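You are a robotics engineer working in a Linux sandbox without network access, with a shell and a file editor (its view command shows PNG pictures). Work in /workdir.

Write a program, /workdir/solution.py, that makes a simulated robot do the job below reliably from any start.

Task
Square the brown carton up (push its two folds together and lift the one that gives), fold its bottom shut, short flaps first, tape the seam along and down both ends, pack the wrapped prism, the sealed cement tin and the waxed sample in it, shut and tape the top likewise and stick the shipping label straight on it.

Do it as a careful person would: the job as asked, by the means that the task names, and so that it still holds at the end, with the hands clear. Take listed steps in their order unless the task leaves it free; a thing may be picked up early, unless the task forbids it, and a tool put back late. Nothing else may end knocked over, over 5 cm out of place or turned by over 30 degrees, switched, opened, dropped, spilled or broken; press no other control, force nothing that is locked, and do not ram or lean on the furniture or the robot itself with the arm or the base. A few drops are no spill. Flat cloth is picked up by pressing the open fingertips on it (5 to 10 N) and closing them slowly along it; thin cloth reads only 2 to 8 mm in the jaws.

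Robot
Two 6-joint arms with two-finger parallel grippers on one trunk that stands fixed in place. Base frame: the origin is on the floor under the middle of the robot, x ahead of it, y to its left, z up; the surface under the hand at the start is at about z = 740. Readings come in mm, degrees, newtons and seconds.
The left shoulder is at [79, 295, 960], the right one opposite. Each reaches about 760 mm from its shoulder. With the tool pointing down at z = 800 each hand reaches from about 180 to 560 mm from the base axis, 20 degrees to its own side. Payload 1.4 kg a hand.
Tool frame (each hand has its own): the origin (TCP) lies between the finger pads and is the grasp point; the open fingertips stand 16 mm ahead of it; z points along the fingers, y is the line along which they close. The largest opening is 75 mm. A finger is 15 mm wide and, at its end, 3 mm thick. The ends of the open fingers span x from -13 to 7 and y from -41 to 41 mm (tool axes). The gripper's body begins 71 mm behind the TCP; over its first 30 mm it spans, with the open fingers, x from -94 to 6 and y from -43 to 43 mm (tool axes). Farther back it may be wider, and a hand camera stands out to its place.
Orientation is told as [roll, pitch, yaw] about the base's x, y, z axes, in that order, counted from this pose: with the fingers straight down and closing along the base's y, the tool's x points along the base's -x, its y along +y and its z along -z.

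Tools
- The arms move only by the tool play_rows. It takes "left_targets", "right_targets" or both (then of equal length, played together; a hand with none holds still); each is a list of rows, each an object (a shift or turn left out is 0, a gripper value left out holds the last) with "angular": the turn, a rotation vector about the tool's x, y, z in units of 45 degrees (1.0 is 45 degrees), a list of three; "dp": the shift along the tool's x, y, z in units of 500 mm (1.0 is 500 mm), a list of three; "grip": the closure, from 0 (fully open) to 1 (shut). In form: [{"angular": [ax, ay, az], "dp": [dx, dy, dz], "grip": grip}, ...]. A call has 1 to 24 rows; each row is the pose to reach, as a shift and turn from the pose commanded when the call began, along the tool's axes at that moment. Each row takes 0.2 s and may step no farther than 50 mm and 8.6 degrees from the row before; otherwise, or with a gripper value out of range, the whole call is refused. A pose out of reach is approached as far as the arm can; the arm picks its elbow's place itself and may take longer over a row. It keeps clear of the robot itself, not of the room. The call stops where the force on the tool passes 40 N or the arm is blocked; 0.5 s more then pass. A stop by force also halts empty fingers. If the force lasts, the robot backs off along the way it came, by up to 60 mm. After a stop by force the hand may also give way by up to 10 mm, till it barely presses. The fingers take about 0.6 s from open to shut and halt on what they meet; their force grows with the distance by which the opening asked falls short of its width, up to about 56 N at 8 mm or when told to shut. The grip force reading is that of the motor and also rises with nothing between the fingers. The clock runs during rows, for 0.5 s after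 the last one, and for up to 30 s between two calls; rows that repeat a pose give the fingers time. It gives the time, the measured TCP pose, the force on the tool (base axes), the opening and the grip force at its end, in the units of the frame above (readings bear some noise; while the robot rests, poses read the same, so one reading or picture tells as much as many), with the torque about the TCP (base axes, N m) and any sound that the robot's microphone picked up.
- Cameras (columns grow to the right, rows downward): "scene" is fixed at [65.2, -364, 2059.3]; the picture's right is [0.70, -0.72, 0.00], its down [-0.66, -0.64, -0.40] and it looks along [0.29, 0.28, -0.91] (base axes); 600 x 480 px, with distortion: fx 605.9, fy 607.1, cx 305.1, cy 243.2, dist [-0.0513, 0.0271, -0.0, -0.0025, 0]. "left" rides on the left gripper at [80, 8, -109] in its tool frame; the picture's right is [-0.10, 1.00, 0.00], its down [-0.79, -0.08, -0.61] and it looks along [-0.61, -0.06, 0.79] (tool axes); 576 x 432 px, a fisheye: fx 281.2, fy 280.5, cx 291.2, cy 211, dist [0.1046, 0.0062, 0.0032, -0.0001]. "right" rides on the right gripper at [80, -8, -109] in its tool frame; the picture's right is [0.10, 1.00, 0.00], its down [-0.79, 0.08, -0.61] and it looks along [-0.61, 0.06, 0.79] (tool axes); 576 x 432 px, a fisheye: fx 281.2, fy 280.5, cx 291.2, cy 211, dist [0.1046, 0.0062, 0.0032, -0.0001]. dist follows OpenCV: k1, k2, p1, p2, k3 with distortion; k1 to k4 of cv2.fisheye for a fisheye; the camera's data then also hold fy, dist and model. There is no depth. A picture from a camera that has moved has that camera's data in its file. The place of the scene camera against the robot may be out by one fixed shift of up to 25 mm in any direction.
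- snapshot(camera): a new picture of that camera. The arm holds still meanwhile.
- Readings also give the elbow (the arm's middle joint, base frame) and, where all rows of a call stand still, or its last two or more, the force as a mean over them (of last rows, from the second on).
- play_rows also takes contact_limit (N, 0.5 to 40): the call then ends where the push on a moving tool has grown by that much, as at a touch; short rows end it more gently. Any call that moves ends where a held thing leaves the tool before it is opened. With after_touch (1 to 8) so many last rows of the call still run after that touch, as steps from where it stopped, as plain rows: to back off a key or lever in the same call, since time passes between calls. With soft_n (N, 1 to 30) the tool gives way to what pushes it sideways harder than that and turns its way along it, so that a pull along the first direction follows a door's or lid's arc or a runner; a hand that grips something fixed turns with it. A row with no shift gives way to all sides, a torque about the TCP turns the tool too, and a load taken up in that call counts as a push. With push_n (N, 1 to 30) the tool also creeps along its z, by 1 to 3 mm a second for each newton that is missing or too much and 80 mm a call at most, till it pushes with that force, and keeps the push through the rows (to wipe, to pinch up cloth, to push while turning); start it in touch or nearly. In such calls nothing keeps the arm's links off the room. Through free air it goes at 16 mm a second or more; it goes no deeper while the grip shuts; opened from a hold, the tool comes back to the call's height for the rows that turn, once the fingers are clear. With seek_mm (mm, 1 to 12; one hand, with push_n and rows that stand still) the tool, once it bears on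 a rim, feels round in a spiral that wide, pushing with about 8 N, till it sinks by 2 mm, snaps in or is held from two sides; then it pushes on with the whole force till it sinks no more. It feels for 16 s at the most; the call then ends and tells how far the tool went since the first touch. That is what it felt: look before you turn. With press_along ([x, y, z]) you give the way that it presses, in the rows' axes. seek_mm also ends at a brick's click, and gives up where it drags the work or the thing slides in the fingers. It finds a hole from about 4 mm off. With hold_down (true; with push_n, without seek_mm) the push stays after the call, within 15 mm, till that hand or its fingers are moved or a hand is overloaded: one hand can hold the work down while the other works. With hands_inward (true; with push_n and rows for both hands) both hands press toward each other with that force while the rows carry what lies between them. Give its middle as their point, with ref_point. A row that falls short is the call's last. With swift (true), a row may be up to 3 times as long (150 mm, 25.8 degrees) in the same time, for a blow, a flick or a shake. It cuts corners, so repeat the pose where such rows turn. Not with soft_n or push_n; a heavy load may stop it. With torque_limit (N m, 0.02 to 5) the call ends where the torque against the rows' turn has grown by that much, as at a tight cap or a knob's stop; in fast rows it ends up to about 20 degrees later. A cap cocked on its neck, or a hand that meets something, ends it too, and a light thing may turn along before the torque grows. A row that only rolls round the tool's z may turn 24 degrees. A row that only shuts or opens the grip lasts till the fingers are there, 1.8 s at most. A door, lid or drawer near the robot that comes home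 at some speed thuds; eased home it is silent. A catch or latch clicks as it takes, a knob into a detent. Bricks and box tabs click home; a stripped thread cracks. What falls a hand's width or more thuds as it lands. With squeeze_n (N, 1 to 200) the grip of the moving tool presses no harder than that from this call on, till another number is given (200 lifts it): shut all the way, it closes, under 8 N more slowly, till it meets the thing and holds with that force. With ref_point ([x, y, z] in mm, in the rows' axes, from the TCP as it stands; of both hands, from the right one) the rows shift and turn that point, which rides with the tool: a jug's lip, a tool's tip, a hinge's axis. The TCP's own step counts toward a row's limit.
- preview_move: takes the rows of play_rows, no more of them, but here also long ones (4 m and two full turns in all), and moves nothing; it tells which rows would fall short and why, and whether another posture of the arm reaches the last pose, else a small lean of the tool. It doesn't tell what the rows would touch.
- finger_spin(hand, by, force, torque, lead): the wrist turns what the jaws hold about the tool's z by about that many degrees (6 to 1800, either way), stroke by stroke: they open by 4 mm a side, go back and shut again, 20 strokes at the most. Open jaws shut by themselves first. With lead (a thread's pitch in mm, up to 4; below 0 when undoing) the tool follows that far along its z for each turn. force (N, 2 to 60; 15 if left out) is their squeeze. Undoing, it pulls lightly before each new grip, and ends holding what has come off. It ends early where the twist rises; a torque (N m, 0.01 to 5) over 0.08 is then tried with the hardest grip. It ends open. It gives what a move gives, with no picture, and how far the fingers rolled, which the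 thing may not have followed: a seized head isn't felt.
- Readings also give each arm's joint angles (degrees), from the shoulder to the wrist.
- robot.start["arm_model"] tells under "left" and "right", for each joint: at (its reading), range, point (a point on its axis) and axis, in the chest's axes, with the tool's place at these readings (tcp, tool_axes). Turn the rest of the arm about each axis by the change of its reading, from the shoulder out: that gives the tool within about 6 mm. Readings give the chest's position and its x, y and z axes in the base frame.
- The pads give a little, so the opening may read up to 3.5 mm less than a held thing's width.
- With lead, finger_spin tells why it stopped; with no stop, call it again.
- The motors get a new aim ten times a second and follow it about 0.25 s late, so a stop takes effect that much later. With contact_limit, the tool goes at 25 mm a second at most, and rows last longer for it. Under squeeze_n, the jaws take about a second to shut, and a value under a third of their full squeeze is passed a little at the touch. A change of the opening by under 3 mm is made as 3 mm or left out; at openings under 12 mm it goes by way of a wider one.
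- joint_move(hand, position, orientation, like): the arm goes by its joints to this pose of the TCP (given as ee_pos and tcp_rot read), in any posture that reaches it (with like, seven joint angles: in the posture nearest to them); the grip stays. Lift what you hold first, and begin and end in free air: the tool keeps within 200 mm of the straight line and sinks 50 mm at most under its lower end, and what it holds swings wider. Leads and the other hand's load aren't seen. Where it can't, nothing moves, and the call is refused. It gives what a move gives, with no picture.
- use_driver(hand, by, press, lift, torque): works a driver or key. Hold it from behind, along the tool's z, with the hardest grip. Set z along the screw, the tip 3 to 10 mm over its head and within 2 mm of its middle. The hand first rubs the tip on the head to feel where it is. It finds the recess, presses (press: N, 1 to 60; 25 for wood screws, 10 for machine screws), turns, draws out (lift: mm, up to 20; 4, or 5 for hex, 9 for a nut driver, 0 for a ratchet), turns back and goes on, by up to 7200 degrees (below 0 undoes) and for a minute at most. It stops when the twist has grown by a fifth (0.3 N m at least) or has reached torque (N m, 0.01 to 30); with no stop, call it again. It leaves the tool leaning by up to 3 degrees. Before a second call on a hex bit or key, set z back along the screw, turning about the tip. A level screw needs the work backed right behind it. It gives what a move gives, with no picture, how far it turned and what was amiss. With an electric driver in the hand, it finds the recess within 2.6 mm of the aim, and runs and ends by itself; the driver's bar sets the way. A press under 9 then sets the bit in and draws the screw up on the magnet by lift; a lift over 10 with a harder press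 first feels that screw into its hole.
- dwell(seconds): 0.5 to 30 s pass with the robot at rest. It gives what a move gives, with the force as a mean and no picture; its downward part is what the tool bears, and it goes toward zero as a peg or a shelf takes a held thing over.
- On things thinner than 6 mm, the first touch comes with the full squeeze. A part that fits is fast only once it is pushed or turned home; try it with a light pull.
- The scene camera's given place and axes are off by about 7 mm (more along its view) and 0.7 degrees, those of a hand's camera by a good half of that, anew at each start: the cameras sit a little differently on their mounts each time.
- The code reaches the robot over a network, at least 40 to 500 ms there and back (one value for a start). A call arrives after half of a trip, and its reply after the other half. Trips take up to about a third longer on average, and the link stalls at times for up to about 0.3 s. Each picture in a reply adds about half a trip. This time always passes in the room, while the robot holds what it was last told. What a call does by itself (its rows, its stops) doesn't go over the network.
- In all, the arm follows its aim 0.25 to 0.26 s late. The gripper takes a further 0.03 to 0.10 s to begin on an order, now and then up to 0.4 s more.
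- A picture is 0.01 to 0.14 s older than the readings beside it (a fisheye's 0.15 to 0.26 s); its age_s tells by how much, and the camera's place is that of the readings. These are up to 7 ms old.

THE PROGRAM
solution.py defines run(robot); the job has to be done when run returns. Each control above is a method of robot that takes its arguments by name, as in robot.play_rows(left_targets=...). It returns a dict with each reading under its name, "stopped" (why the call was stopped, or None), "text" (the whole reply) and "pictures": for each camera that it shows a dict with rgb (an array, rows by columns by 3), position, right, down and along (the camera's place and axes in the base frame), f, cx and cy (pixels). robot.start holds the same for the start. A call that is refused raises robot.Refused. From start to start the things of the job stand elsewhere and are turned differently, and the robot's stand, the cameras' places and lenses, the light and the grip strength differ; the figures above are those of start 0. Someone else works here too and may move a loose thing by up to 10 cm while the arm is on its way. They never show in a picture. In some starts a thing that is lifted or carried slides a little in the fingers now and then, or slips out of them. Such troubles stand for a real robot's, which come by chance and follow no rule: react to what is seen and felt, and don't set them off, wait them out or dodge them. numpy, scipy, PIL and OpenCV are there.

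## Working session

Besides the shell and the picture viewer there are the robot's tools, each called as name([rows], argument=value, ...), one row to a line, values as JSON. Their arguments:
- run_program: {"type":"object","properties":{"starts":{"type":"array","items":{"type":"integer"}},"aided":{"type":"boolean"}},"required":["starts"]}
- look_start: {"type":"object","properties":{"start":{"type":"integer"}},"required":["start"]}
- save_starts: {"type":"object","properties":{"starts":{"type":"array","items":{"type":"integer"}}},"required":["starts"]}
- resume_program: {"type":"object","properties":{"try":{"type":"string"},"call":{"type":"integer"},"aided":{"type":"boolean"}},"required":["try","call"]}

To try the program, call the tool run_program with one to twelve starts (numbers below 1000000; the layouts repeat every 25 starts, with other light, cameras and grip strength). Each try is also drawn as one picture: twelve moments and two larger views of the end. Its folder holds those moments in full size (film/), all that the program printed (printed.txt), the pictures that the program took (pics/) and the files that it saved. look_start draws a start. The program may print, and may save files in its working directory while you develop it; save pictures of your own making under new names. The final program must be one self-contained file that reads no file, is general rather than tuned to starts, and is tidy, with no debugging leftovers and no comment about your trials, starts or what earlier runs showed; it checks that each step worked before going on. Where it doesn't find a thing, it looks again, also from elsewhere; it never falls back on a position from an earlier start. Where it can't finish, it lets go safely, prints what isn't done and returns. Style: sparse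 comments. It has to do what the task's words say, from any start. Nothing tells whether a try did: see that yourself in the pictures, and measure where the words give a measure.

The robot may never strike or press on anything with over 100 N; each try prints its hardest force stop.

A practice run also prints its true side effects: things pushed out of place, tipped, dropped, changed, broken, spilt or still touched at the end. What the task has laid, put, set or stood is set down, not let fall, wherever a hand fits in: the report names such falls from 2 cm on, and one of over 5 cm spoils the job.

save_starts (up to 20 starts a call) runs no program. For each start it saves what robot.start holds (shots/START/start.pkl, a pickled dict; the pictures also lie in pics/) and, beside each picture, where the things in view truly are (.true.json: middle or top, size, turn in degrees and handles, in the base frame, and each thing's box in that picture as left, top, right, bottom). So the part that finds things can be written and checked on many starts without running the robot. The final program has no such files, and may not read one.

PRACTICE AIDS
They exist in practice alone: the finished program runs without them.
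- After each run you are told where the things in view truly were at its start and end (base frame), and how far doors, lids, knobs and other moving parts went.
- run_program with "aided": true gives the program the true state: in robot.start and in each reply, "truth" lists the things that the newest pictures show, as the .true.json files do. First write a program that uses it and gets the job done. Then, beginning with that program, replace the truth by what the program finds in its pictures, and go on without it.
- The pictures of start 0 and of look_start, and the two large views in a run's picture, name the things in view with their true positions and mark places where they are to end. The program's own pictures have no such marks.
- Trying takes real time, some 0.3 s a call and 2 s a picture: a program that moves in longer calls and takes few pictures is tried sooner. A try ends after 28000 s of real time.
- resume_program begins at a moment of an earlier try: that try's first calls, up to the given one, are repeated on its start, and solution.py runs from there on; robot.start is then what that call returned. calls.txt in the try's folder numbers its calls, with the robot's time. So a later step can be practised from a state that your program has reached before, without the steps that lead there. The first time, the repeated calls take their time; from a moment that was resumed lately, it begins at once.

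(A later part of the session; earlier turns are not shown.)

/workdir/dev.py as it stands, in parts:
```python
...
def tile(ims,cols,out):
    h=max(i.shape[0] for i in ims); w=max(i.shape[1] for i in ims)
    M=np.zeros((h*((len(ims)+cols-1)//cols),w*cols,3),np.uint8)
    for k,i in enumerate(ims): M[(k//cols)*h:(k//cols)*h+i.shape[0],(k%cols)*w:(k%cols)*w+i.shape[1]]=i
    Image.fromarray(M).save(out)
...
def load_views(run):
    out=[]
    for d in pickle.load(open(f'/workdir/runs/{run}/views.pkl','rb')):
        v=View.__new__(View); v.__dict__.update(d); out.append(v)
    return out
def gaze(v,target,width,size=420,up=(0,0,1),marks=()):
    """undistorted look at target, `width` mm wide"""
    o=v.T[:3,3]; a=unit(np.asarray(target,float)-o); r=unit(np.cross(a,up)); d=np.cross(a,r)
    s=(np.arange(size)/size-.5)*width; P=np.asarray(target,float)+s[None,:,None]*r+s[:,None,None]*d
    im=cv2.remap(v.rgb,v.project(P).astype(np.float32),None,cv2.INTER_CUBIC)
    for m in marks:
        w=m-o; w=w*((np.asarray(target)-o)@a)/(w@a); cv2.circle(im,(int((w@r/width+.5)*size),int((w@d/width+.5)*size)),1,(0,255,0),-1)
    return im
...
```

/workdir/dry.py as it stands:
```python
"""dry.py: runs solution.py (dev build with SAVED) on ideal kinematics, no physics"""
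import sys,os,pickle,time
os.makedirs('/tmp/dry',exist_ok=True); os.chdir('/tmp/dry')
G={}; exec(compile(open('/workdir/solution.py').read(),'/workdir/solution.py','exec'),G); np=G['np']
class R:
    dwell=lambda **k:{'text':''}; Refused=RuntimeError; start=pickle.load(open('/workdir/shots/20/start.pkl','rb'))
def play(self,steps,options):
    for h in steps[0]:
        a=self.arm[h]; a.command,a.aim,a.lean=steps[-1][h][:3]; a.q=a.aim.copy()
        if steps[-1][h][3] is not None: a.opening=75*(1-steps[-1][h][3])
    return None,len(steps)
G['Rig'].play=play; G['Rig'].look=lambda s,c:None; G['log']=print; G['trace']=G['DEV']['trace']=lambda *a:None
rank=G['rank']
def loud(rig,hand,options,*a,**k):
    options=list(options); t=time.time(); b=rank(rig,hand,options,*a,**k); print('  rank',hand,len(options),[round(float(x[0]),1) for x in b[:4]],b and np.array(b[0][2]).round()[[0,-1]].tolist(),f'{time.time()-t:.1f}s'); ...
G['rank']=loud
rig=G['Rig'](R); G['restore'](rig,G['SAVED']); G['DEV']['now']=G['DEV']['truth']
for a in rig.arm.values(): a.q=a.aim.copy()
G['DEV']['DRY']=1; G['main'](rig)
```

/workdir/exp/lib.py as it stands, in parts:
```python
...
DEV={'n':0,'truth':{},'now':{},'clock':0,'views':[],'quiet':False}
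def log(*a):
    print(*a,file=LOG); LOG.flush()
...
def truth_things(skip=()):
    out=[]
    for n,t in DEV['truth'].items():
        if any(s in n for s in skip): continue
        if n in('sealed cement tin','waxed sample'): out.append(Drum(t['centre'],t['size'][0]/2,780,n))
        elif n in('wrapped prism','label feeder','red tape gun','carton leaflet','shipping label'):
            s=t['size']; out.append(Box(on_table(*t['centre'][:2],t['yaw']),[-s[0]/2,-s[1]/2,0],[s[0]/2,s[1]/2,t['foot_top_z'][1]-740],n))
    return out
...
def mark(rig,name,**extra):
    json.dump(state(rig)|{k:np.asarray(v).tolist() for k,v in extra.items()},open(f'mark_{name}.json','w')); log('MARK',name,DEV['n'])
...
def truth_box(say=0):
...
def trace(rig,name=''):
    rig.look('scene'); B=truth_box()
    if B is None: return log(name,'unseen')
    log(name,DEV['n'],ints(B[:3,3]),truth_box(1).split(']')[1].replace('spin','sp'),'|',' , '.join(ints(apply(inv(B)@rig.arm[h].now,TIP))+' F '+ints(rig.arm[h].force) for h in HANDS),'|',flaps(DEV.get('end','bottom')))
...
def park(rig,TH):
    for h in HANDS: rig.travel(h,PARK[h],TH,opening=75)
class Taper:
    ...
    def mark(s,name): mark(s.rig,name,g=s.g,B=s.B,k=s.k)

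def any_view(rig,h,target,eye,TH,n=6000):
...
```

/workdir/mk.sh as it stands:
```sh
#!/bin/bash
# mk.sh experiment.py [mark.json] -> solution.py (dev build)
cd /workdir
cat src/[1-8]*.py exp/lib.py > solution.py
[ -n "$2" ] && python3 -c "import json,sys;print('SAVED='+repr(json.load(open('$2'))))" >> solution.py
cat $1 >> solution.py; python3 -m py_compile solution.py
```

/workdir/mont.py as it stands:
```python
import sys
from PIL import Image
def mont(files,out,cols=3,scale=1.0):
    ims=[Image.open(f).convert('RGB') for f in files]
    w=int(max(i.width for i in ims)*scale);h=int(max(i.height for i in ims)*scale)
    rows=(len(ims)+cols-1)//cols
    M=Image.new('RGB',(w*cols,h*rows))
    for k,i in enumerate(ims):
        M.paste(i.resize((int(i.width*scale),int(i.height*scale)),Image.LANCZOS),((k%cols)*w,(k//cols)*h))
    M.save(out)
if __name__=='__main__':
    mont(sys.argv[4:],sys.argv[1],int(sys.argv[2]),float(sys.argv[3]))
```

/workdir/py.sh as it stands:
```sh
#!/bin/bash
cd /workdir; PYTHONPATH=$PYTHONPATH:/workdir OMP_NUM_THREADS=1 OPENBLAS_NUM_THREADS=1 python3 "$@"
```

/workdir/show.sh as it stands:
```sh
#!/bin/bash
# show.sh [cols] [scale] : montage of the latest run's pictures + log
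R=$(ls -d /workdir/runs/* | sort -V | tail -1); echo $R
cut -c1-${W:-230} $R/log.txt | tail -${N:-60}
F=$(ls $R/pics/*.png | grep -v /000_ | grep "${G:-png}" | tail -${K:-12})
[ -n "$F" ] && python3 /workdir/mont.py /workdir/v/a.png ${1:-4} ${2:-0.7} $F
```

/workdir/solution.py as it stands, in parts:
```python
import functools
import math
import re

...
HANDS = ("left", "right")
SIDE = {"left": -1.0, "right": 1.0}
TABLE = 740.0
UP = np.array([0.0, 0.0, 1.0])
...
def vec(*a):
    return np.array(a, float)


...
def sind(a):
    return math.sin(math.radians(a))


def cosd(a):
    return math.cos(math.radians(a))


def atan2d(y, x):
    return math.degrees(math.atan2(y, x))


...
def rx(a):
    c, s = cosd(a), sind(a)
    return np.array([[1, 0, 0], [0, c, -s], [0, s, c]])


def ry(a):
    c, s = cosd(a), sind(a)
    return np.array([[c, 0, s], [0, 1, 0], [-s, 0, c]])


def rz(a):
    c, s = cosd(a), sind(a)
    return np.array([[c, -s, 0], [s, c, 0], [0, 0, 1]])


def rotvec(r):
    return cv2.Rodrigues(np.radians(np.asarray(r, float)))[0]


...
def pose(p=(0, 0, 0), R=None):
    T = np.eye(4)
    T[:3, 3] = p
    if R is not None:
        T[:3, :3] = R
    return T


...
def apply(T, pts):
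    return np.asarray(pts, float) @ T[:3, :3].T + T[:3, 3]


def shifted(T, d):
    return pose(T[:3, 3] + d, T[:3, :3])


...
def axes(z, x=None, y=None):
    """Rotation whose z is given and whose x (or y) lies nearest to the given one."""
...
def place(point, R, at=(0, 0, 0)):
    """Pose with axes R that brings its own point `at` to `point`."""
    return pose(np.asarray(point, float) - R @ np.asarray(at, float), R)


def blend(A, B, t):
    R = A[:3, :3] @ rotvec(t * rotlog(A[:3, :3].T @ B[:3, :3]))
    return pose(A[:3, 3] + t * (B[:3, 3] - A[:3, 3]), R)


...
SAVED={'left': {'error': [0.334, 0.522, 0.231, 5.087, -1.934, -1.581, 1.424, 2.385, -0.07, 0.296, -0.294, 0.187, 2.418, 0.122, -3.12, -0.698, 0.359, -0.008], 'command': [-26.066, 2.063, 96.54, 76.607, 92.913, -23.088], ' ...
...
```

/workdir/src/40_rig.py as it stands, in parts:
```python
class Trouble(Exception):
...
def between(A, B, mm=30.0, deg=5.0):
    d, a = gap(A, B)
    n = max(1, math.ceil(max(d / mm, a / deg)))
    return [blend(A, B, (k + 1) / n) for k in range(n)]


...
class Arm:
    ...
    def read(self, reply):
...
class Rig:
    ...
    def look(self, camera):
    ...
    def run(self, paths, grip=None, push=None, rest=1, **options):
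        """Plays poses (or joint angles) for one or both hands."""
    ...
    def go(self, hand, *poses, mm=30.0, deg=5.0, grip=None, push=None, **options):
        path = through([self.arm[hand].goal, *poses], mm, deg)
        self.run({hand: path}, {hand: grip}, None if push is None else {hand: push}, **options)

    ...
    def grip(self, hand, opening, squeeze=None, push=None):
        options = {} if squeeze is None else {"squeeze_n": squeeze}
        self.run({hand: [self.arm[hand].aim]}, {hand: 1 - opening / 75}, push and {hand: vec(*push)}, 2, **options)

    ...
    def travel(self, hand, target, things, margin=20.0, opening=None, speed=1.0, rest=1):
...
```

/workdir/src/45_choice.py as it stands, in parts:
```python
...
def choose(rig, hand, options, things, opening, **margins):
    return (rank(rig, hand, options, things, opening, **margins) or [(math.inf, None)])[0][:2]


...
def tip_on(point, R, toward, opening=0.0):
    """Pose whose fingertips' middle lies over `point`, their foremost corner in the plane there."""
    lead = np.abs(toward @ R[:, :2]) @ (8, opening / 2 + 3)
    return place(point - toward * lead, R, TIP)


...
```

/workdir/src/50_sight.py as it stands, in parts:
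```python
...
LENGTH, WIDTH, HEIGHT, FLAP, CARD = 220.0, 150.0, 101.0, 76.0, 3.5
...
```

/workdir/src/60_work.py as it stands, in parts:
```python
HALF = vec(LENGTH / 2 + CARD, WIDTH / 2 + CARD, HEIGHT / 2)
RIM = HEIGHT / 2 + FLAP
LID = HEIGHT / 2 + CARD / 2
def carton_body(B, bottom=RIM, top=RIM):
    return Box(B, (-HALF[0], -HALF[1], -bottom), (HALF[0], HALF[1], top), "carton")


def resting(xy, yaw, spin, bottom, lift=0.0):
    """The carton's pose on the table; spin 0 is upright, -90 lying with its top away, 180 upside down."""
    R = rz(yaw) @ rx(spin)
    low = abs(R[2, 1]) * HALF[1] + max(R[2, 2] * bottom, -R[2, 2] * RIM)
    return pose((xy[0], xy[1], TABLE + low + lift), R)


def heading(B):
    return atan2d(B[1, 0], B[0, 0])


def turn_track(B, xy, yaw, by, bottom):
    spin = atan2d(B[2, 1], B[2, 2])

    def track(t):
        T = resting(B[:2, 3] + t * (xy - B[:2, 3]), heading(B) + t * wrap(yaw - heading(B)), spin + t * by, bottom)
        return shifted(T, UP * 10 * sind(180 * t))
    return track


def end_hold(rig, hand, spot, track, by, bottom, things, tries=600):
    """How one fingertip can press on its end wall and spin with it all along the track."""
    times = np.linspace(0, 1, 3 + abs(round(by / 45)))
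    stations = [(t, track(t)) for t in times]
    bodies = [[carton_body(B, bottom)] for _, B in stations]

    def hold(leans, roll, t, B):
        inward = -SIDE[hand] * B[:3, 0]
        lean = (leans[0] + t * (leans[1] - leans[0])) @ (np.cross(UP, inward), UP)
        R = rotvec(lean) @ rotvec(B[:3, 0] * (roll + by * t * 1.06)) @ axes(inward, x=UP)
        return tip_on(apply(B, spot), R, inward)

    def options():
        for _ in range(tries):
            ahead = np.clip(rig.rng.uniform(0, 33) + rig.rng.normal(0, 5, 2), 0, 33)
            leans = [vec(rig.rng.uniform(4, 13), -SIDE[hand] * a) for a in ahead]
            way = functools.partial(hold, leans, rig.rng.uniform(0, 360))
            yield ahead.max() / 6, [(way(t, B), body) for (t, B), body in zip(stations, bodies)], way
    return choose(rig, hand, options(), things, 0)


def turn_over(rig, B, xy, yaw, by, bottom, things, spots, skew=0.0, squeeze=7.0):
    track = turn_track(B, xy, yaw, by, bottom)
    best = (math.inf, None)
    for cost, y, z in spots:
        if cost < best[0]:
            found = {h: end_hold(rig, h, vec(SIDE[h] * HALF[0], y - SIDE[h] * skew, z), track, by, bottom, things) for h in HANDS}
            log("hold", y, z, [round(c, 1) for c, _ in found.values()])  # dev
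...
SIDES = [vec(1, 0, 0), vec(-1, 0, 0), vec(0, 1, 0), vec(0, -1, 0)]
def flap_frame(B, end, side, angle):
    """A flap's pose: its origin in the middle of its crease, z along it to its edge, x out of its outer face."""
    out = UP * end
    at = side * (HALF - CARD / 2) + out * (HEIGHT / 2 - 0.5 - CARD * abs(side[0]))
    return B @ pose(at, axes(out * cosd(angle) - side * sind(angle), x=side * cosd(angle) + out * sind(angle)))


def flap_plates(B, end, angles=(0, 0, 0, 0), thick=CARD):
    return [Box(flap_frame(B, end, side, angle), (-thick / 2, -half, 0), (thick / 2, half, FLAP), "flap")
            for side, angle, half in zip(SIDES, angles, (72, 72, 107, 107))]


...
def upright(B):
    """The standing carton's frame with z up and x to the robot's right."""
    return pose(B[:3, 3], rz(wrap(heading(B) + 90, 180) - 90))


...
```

```bash
cd /workdir && python3 - <<'E'
p='src/60_work.py'; s=open(p).read()
a=s.index('def resting'); b=s.index('SIDES = ')
s=s[:a]+'''def heading(B):
    return atan2d(B[1, 0], B[0, 0])


def grounded(B, bottom=RIM, top=RIM):
    """The carton's pose, raised or lowered till it touches the table."""
    low = np.abs(B[2, :2]) @ HALF[:2] + max(B[2, 2] * bottom, -B[2, 2] * top)
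    return pose((B[0, 3], B[1, 3], TABLE + low), B[:3, :3])


def tip_over(rig, B, things, squeeze=7.0):
    """Takes the carton, shut side up, between two fingertips and lays it on its far end."""
    goal = B @ pose((15, 0, 0), ry(90))

    def track(t):
        return shifted(grounded(blend(B, goal, t), top=LID), UP * 10 * sind(180 * t))

    def hold(h, leans, roll, t):
        T, inward = track(t), SIDE[h] * B[:3, 1]
        lean = (leans[0] + t * (leans[1] - leans[0])) @ (np.cross(UP, inward), UP)
        R = rotvec(lean) @ rotvec(B[:3, 1] * (roll + 95 * t)) @ axes(inward, x=UP)
        return tip_on(apply(T, (-25, -SIDE[h] * HALF[1], 15)), R, inward)

    def options(h):
        bodies = {t: [carton_body(track(t), top=LID)] for t in np.linspace(0, 1, 5)}
        for _ in range(600):
            ahead = np.clip(rig.rng.uniform(-10, 33) + rig.rng.normal(0, 5, 2), -10, 33)
            leans = [vec(rig.rng.uniform(4, 13), -SIDE[h] * a) for a in ahead]
            way = functools.partial(hold, h, leans, rig.rng.uniform(0, 360))
            yield np.abs(ahead).max() / 6, [(way(t), body) for t, body in bodies.items()], way

    holds = {h: choose(rig, h, options(h), things, 0)[1] for h in HANDS}
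    if None in holds.values():
        raise Trouble("no hold for turning the carton over")

    def at(h, t, lift, off):
        return shifted(holds[h](t), UP * lift - SIDE[h] * B[:3, 1] * off)

    def play(steps, rest=1):
        """Steps are (time along the track, lift, distance from the wall, squeeze)."""
        rig.run({h: [at(h, *step[:3]) for step in steps] for h in HANDS}, rest=rest,
                push={h: [SIDE[h] * B[:3, 1] * step[3] for step in steps] for h in HANDS})

    for h in HANDS:
        rig.travel(h, at(h, 0, 0, 20), things + [carton_body(B, top=LID)], opening=0)
    play([(0, 0, off, 0) for off in (15, 10, 6, 3, 0, -2)] + [(0, 0, -2, squeeze * k / 4) for k in range(1, 5)])
    trace(rig, "squeezed"); DEV['chunk'] = DEV.get('tumble')  # dev
    play([(0, lift, -2, squeeze) for lift in (5, 12, 20, 25)] + [(t, 25, -2, squeeze) for t in np.linspace(0, 1, 22)], rest=2)
    DEV["chunk"] = 0; trace(rig, "spun")  # dev
    play([(1, lift, -2, squeeze) for lift in (20, 14, 9, 5, 2, 0, -3)] + [(1, -3, -2, squeeze * k / 4) for k in (3, 2, 1, 0)]
         + [(1, 0, off, 0) for off in (3, 8, 15, 25)])
    return track(1)


def pinch(B, side, end, slant, flip, angle=0.0, back=0.0):
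    """Pose of a hand that pinches one of the upper long flaps by one of its ends."""
    F, inward = flap_frame(B, 1, side, min(angle, 77)), -end * B[:3, 0]
    edge = flap_frame(B, 1, side, angle)[:3, 2]
    R = axes(inward * cosd(slant) - edge * sind(slant), x=edge * flip)
    return place(apply(F, (0, 0, 63)) - inward * 102, R, (-3, 0, back))


def stand_up(rig, B, goal, bottom, things):
    """Carries the carton by a flap at its +z end to the goal."""
    def track(t, lift=0.0):
        return shifted(grounded(blend(B, goal, t), bottom), UP * (lift + 15 * sind(180 * t)))

    stations = [(0, 0, 40), (0, 0, 0), (0.25, 35, 0), (0.5, 35, 0), (0.75, 35, 0), (1, 0, 0), (1, 0, 40)]
    stations = [(track(t, lift), back) for t, lift, back in stations]

    def options():
        for side, end, slant, flip in itertools.product(SIDES[2:], (1, -1), range(0, 75, 10), (1, -1)):
            yield (abs(slant - 30) / 10, [(pinch(T, side, end, slant, flip, 0, back), [carton_body(T, bottom, HEIGHT / 2)]) for T, back in stations],
                   (side, end, slant, flip))

    (_, grasp), h = min(((choose(rig, h, options(), things, 36), h) for h in HANDS), key=lambda found: found[0][0])
    log("stand", h, grasp)  # dev
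    if grasp is None:
        raise Trouble("no hold for standing the carton up")

    def held(t, lift=0.0, back=0.0):
        return pinch(track(t, lift), *grasp, 0, back)

    def bearing(t, share):
        return share * np.r_[UP, np.cross(track(t)[:3, 3] - held(t)[:3, 3], UP) / 1000] * 1.5

    rig.travel(h, held(0, back=40), things + [carton_body(B, bottom)], opening=36)
    rig.go(h, held(0), mm=10)
    rig.grip(h, 0)
    trace(rig, f"pinched {rig.arm[h].opening}"); DEV['chunk'] = DEV.get('tumble')  # dev
    steps = ([(0, 35 * k / 5, min(1, k / 3)) for k in range(1, 6)] + [(t, 35, 1) for t in np.linspace(0, 1, len(between(B, goal, 12, 4)))]
             + [(1, 35 * k / 8, min(1, k / 3)) for k in range(8, -1, -1)])
    rig.run({h: [held(t, lift) for t, lift, _ in steps]}, push={h: [bearing(t, share) for t, _, share in steps]}, rest=2)
    DEV['chunk'] = 0  # dev
    rig.run({h: [held(1, back=back) for back in (0, 0, 0, 10, 25, 40)]}, {h: 1 - 36 / 75})


'''+s[b:]
open(p,'w').write(s)
p='src/10_geom.py'; s=open(p).read(); s=s.replace('import functools\n','import functools\nimport itertools\n'); open(p,'w').write(s)
E
cat > exp/e32.py <<'E'
def main(rig):
    DEV['quiet']=True; dry='DRY' in DEV; rig.look('scene'); B=np.array(SAVED['B']) if dry else upright(truth_box()); TH=truth_things()
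    L=DEV['truth']['carton leaflet']
    if not dry:
        t=vec(*L['centre']); q=any_view(rig,'right',t,t+vec(-190,0,170),TH+[carton_body(B)],1500); rig.travel('right',q,TH+[carton_body(B)]); rig.look('right'); park(rig,TH+[carton_body(B)])
    DEV['tumble']=10
    B=tip_over(rig,B,TH)@pose(R=rx(180)); trace(rig,'over'); mark(rig,'over')
    if not dry: B=truth_box()
    park(rig,TH+[carton_body(B,LID)])
    stand_up(rig,B,grounded(pose((440,-20,0),rz(-108)),LID),LID,TH)
    trace(rig,'up'); mark(rig,'up')
E
./mk.sh exp/e32.py runs/088_start20/mark_down.json && ./py.sh dry.py 2>&1 | tail -30
```

```text
  rank left 600 [10.5] [[16.0, 36.0, 113.0, -33.0, 23.0, -41.0], [15.0, 58.0, 80.0, -22.0, 22.0, 54.0]] 0.0s
  rank right 600 [0.3] [[9.0, 18.0, 154.0, -64.0, 41.0, -35.0], [-3.0, 35.0, 132.0, -54.0, 30.0, 54.0]] 0.0s
MARK over 176
  rank left 64 [1.0] [[37.0, 3.0, 106.0, 26.0, 95.0, 6.0], [4.0, 32.0, 95.0, 63.0, 43.0, 71.0]] 0.0s
  rank right 64 [] [] 0.0s
stand left (array([ 0., -1.,  0.]), -1, 40, 1)
MARK up 176
```

resume_program(try="088_start20", call=176, aided=true)

```text
start 20: the program ran to its end; ended at 459 s after 38 calls; force stops 0; side effects: none; picture: runs/089_start20/film.png
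truly, at the start (base frame, mm): brown carton middle [463.0, -23.0, 742.0], turned -74.0 degrees; wrapped prism middle [385.0, 274.0, 760.0], turned -79.0 degrees; brown carton inside top [420.0, -35.0, 818.0], turned -74.0 degrees; sealed cement tin middle [476.0, 202.0, 760.0], turned -155.0 degrees; waxed sample middle [526.0, 292.0, 760.0], turned -165.0 degrees; shipping label middle [624.0, 200.0, 815.0], turned -95.0 degrees; brown carton left bottom flap middle [371.0, -13.0, 748.0], turned to 0.0 degrees (shut 90.0, open 0.0); brown carton front bottom flap middle [377.0, -48.0, 742.0], turned to 0.0 degrees (shut 90.0, open 0.0); brown carton left wall middle [453.0, 11.0, 748.0], turned to 2.0 degrees (shut 90.0, open 0.0); brown carton back bottom flap middle [419.0, -191.0, 751.0], turned to 0.0 degrees (shut 90.0, open 0.0); brown carton back wall middle [505.0, -167.0, 751.0], turned to 178.0 degrees (shut 90.0, open 0.0); brown carton left top flap middle [534.0, 35.0, 748.0], turned to 0.0 degrees (shut 90.0, open 0.0); brown carton front top flap middle [548.0, 2.0, 742.0], turned to 0.0 degrees (shut 90.0, open 0.0); label feeder middle [650.0, 198.0, 777.0], turned -95.0 degrees; brown carton back top flap middle [590.0, -142.0, 751.0], turned to 0.0 degrees (shut 90.0, open 0.0)
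truly, at the end (base frame, mm): brown carton middle [463.0, -154.0, 853.0], turned 50.0 degrees; wrapped prism middle [385.0, 274.0, 760.0], turned -79.0 degrees; sealed cement tin middle [476.0, 202.0, 760.0], turned -155.0 degrees; waxed sample middle [526.0, 292.0, 760.0], turned -165.0 degrees; shipping label middle [624.0, 200.0, 815.0], turned -95.0 degrees; brown carton back top flap middle [493.0, 20.0, 854.0], turned to 1.3 degrees (shut 90.0, open 0.0); brown carton left top flap middle [446.0, -42.0, 965.0], turned to 0.1 degrees (shut 90.0, open 0.0); brown carton front top flap middle [395.0, -96.0, 853.0], turned to 1.1 degrees (shut 90.0, open 0.0); brown carton back wall middle [562.0, -36.0, 854.0], turned to 91.0 degrees (shut 90.0, open 0.0); brown carton left wall middle [511.0, -96.0, 965.0], turned to 89.0 degrees (shut 90.0, open 0.0); brown carton right top flap middle [448.0, -39.0, 743.0], turned to 1.2 degrees (shut 90.0, open 0.0); brown carton left bottom flap middle [547.0, -126.0, 927.0], turned to 90.0 degrees (shut 90.0, open 0.0); brown carton back bottom flap middle [576.0, -98.0, 853.0], turned to 90.3 degrees (shut 90.0, open 0.0); label feeder middle [650.0, 198.0, 777.0], turned -95.0 degrees; red tape gun middle [447.0, -557.0, 769.0], turned 46.0 degrees; brown carton front bottom flap middle [526.0, -157.0, 854.0], turned to 90.3 degrees (shut 90.0, open 0.0)
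truly, parts that move: brown carton left bottom flap turns from 90 (shut) to 0 (open) degrees: 0 at the start, 0 to 90.2 on the way, 90 at the end; brown carton front bottom flap turns from 90 (shut) to 0 (open) degrees: 0 at the start, 0 to 90.3 on the way, 90.3 at the end; brown carton left wall turns from 90 (shut) to 0 (open) degrees: 2 at the start, 2 to 89 on the way, 89 at the end; brown carton back bottom flap turns from 90 (shut) to 0 (open) degrees: 0 at the start, 0 to 90.3 on the way, 90.3 at the end; brown carton back wall turns from 90 (shut) to 0 (open) degrees: 178 at the start, 91 to 178 on the way, 91 at the end; brown carton left top flap turns from 90 (shut) to 0 (open) degrees: 0 at the start, 0 to 9.4 on the way, 0.1 at the end; brown carton front top flap turns from 90 (shut) to 0 (open) degrees: 0 at the start, 0 to 1.1 on the way, 1.1 at the end; brown carton back top flap turns from 90 (shut) to 0 (open) degrees: 0 at the start, -0.2 to 1.3 on the way, 1.3 at the end
```

```bash
cd /workdir && K=16 ./show.sh 4 0.6
```

```text
/workdir/runs/089_start20
view 138 [-0.4 64.6 44.3 23.9 71.2 98. ]
squeezed 187 478 -66 867  yaw -31.2 sp -180.0 tip 0.0 th 89.0 | -26 -77 -12 F 4 4 -3 , -24 79 -16 F -5 -6 0 | 90 90 90 90
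 189 472 -66 927  yaw -37.1 sp 170.7 tip -33.7 th 89.0 | -26 -77 -15 F 3 5 -3 , -26 77 -16 F -3 -4 -1 | - 90 90 90
 191 483 -69 930  yaw -29.4 sp -177.2 tip -74.2 th 89.0 | -25 -76 -11 F 0 6 1 , -25 77 -12 F -5 -5 -1 | - 90 90 90
 193 496 -79 875  yaw -28.1 sp -177.1 tip -81.3 th 89.0 | -24 -75 -10 F 0 6 0 , -25 78 -9 F -5 -5 0 | - 90 90 90
spun 194 496 -79 876  yaw -28.8 sp -177.9 tip -81.3 th 89.0 | -24 -75 -10 F 0 6 0 , -24 78 -9 F -5 -5 0 | - 90 90 90
over 196 499 -78 853  yaw 58.8 sp -90.0 tip -88.9 th 89.0 | -24 -105 -5 F -3 1 1 , -28 105 -5 F 2 -1 -2 | - 90 90 90
MARK over 196
stand left (array([ 0., -1.,  0.]), -1, 40, 1)
pinched 0.0 202 511 -94 853  yaw 52.3 sp -89.2 tip -88.9 th 89.0 | -95 -68 127 F -2 1 0 , -144 391 -42 F 0 1 -1 | - 90 90 90
 204 512 -95 853  yaw 51.6 sp -88.4 tip -88.9 th 89.0 | -162 -63 133 F -3 1 -2 , -144 391 -51 F 0 1 -1 | - 90 90 90
 206 512 -95 853  yaw 51.6 sp -88.4 tip -88.9 th 89.0 | -182 -62 161 F -3 1 -2 , -144 391 -51 F 1 1 0 | - 90 90 90
 208 512 -95 853  yaw 51.6 sp -88.4 tip -88.9 th 89.0 | -140 -62 188 F 2 -1 0 , -144 391 -51 F 0 0 -1 | - 90 90 90
 210 512 -95 853  yaw 51.6 sp -88.4 tip -88.9 th 89.0 | -80 -65 203 F -1 0 0 , -144 391 -51 F -1 0 0 | - 90 90 90
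 212 512 -95 853  yaw 51.6 sp -88.4 tip -88.9 th 89.0 | -46 -63 206 F 0 0 1 , -144 391 -51 F 0 0 -1 | - 90 90 90
up 214 512 -95 854  yaw 51.3 sp -88.5 tip -88.9 th 89.0 | -66 -94 219 F -3 0 0 , -144 391 -52 F 0 0 -2 | - 90 - 90
MARK up 214
```

View /workdir/v/a.png

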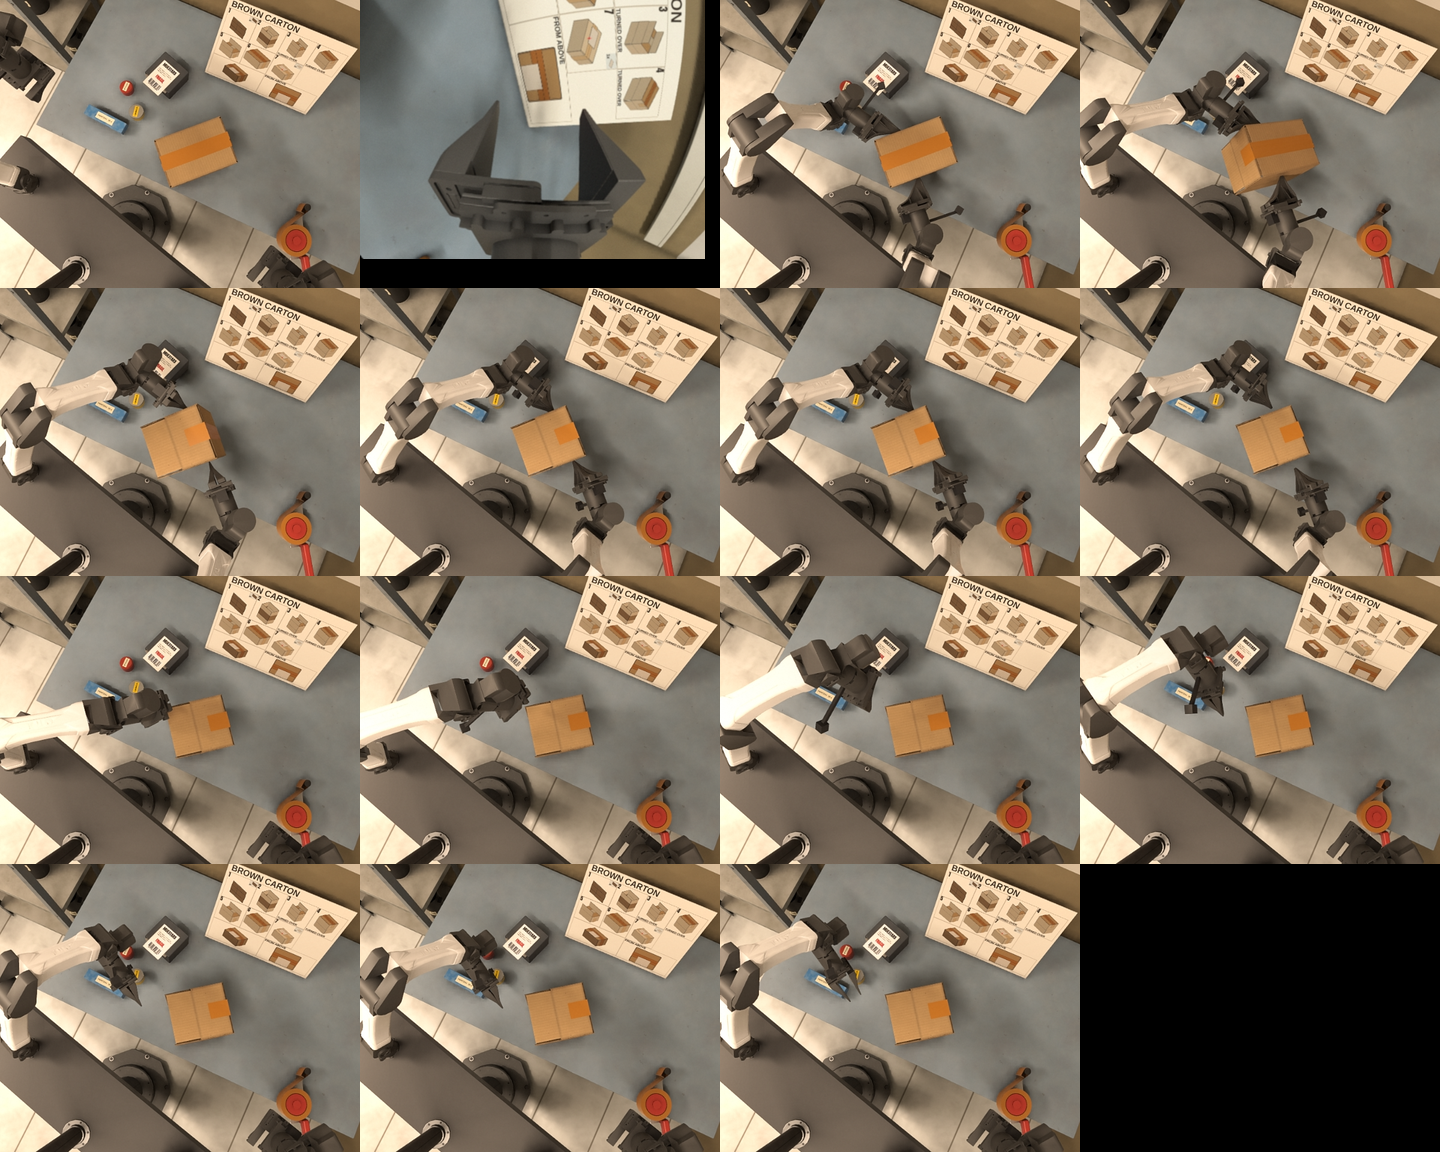

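```bash
cd /workdir; python3 - <<'E'
p='src/60_work.py'; s=open(p).read()
a=s.index('def pinch(B, side, end'); b=s.index('def stand_up')
s=s[:a]+'''def pinch(B, side, along, slant, flip, angle=0.0, back=0.0):
    """Pose of a hand that pinches an upper flap so far along its edge; at a slant of 90 it comes from that end."""
    F, edge = flap_frame(B, 1, SIDES[side], min(angle, 77)), flap_frame(B, 1, SIDES[side], angle)
    R = edge[:3, :3] @ axes((0, -sind(slant), -cosd(slant)), y=(flip, 0, 0))
    return place(apply(F, (0, along, 63)), R, (-3, 0, back))


'''+s[b:]
s=s.replace('''        for side, end, slant, flip in itertools.product(SIDES[2:], (1, -1), range(0, 75, 10), (1, -1)):
            yield (abs(slant - 30) / 10, [(pinch(T, side, end, slant, flip, 0, back), [carton_body(T, bottom, HEIGHT / 2)]) for T, back in stations],
                   (side, end, slant, flip))
''','''        for side, along in ((0, 0), (1, 0), *itertools.product((2, 3), (-50, 0, 50))):
            rest = [[carton_body(T, bottom, HEIGHT / 2)] + [p for k, p in enumerate(flap_plates(T, 1, thick=30)) if k != side] for T, _ in stations]
            for slant, flip in itertools.product(range(-60, 61, 15), (1, -1)):
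                poses = [pinch(T, side, along, slant, flip, 0, back) for T, back in stations]
                yield abs(slant) / 15 + abs(along) / 30 + 6 * (side < 2), zip(poses, rest), (side, along, slant, flip)
''')
open(p,'w').write(s)
E
cat > exp/e33.py <<'E'
def main(rig):
    DEV['quiet']=True; DEV['end']='top'; rig.look('scene'); B=truth_box(); TH=truth_things()
    DEV['tumble']=12
    park(rig,TH+[carton_body(B,LID)])
    stand_up(rig,B,grounded(pose((440,-20,0),rz(-108)),LID),LID,TH)
    trace(rig,'up'); park(rig,TH+[carton_body(truth_box(),LID)]); mark(rig,'up')
E
./mk.sh exp/e33.py runs/089_start20/mark_over.json && ./py.sh dry.py 2>&1 | tail -30
./py.sh - <<'E'
from dev import *
v=[v for v in load_views('089_start20') if v.camera=='right'][0]; s=[v for v in load_views('089_start20') if v.camera=='scene'][0]
a=gaze(v,(880,-160,850),330,800); b=gaze(s,(912,-75,873),480,800,up=(1,.26,0))
tile([a,b],2,'v/b.png')
E
```

```text
  rank left 144 [12.6] [[41.0, 14.0, 160.0, -84.0, 102.0, 2.0], [27.0, 21.0, 91.0, 60.0, 77.0, 101.0]] 0.0s
  rank right 144 [] [] 0.0s
stand left (3, -50, -15, 1)
MARK up 196
```

resume_program(try="089_start20", call=196, aided=true)

```text
start 20: the program ran to its end; ended at 466 s after 21 calls; force stops 0; side effects: none; picture: runs/090_start20/film.png
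truly, at the start (base frame, mm): brown carton middle [463.0, -23.0, 742.0], turned -74.0 degrees; wrapped prism middle [385.0, 274.0, 760.0], turned -79.0 degrees; brown carton inside top [420.0, -35.0, 818.0], turned -74.0 degrees; sealed cement tin middle [476.0, 202.0, 760.0], turned -155.0 degrees; waxed sample middle [526.0, 292.0, 760.0], turned -165.0 degrees; shipping label middle [624.0, 200.0, 815.0], turned -95.0 degrees; brown carton left bottom flap middle [371.0, -13.0, 748.0], turned to 0.0 degrees (shut 90.0, open 0.0); brown carton front bottom flap middle [377.0, -48.0, 742.0], turned to 0.0 degrees (shut 90.0, open 0.0); brown carton left wall middle [453.0, 11.0, 748.0], turned to 2.0 degrees (shut 90.0, open 0.0); brown carton back bottom flap middle [419.0, -191.0, 751.0], turned to 0.0 degrees (shut 90.0, open 0.0); brown carton back wall middle [505.0, -167.0, 751.0], turned to 178.0 degrees (shut 90.0, open 0.0); brown carton left top flap middle [534.0, 35.0, 748.0], turned to 0.0 degrees (shut 90.0, open 0.0); brown carton front top flap middle [548.0, 2.0, 742.0], turned to 0.0 degrees (shut 90.0, open 0.0); label feeder middle [650.0, 198.0, 777.0], turned -95.0 degrees; brown carton back top flap middle [590.0, -142.0, 751.0], turned to 0.0 degrees (shut 90.0, open 0.0)
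truly, at the end (base frame, mm): brown carton middle [508.0, -41.0, 792.0], turned -108.0 degrees; wrapped prism middle [385.0, 274.0, 760.0], turned -79.0 degrees; brown carton inside top [435.0, -18.0, 748.0], turned -108.0 degrees; sealed cement tin middle [476.0, 202.0, 760.0], turned -155.0 degrees; waxed sample middle [526.0, 292.0, 760.0], turned -165.0 degrees; shipping label middle [624.0, 200.0, 815.0], turned -95.0 degrees; red tape gun middle [447.0, -557.0, 769.0], turned 46.0 degrees; brown carton right top flap middle [401.0, -125.0, 877.0], turned to 1.3 degrees (shut 90.0, open 0.0); brown carton right wall middle [401.0, -126.0, 792.0], turned to 89.0 degrees (shut 90.0, open 0.0); brown carton left top flap middle [468.0, 87.0, 877.0], turned to 1.2 degrees (shut 90.0, open 0.0); brown carton left wall middle [469.0, 87.0, 792.0], turned to 89.0 degrees (shut 90.0, open 0.0); brown carton right bottom flap middle [412.0, -89.0, 746.0], turned to 90.0 degrees (shut 90.0, open 0.0); brown carton back top flap middle [361.0, 3.0, 881.0], turned to -0.5 degrees (shut 90.0, open 0.0)
truly, parts that move: brown carton left bottom flap turns from 90 (shut) to 0 (open) degrees: 0 at the start, 0 to 90.2 on the way, 90 at the end; brown carton front bottom flap turns from 90 (shut) to 0 (open) degrees: 0 at the start, 0 to 90.3 on the way, 90.2 at the end; brown carton left wall turns from 90 (shut) to 0 (open) degrees: 2 at the start, 2 to 89 on the way, 89 at the end; brown carton back bottom flap turns from 90 (shut) to 0 (open) degrees: 0 at the start, 0 to 90.3 on the way, 90.3 at the end; brown carton back wall turns from 90 (shut) to 0 (open) degrees: 178 at the start, 91 to 178 on the way, 91 at the end; brown carton left top flap turns from 90 (shut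) to 0 (open) degrees: 0 at the start, 0 to 1.2 on the way, 1.2 at the end; brown carton front top flap turns from 90 (shut) to 0 (open) degrees: 0 at the start, 0 to 1.1 on the way, 1.1 at the end; brown carton back top flap turns from 90 (shut) to 0 (open) degrees: 0 at the start, -2 to 0.2 on the way, -0.5 at the end
```

```bash
cd /workdir && G=xx ./show.sh 4 0.6
```

```text
/workdir/runs/090_start20
stand left (3, 0, -15, 1)
pinched 2.7 203 499 -78 853  yaw 61.2 sp -87.6 tip -88.8 th 89.0 | 2 -76 96 F -2 1 1 , -145 401 -10 F 0 0 -1 | - 1 1 0
 205 489 -69 927  yaw -148.8 sp 47.9 tip -72.3 th 89.0 | -3 -73 93 F 0 0 -2 , 47 402 80 F 1 1 0 | 1 1 1 0
 207 467 -48 929  yaw -134.9 sp 27.0 tip -35.5 th 89.0 | 2 -74 94 F -1 2 -3 , 281 259 177 F 1 0 -1 | 1 1 1 -2
 209 445 -25 848  yaw -112.5 sp 3.7 tip -3.9 th 89.0 | 3 -77 94 F -2 1 -2 , 419 31 169 F 1 0 -1 | 1 1 1 -2
 211 435 -19 795  yaw -107.5 sp -1.3 tip 0.4 th 89.0 | 3 -77 94 F 0 -1 0 , 433 -11 192 F 0 0 -1 | 1 1 1 -1
 213 435 -19 795  yaw -107.5 sp -1.1 tip 0.4 th 89.0 | 3 -77 94 F 0 0 1 , 433 -11 192 F 0 0 -1 | 1 1 1 -1
up 215 435 -19 792  yaw -107.7 sp 0.0 tip 0.0 th 89.0 | -7 -72 136 F 0 0 -2 , 432 -5 197 F 0 0 -1 | 1 1 1 0
MARK up 217
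```

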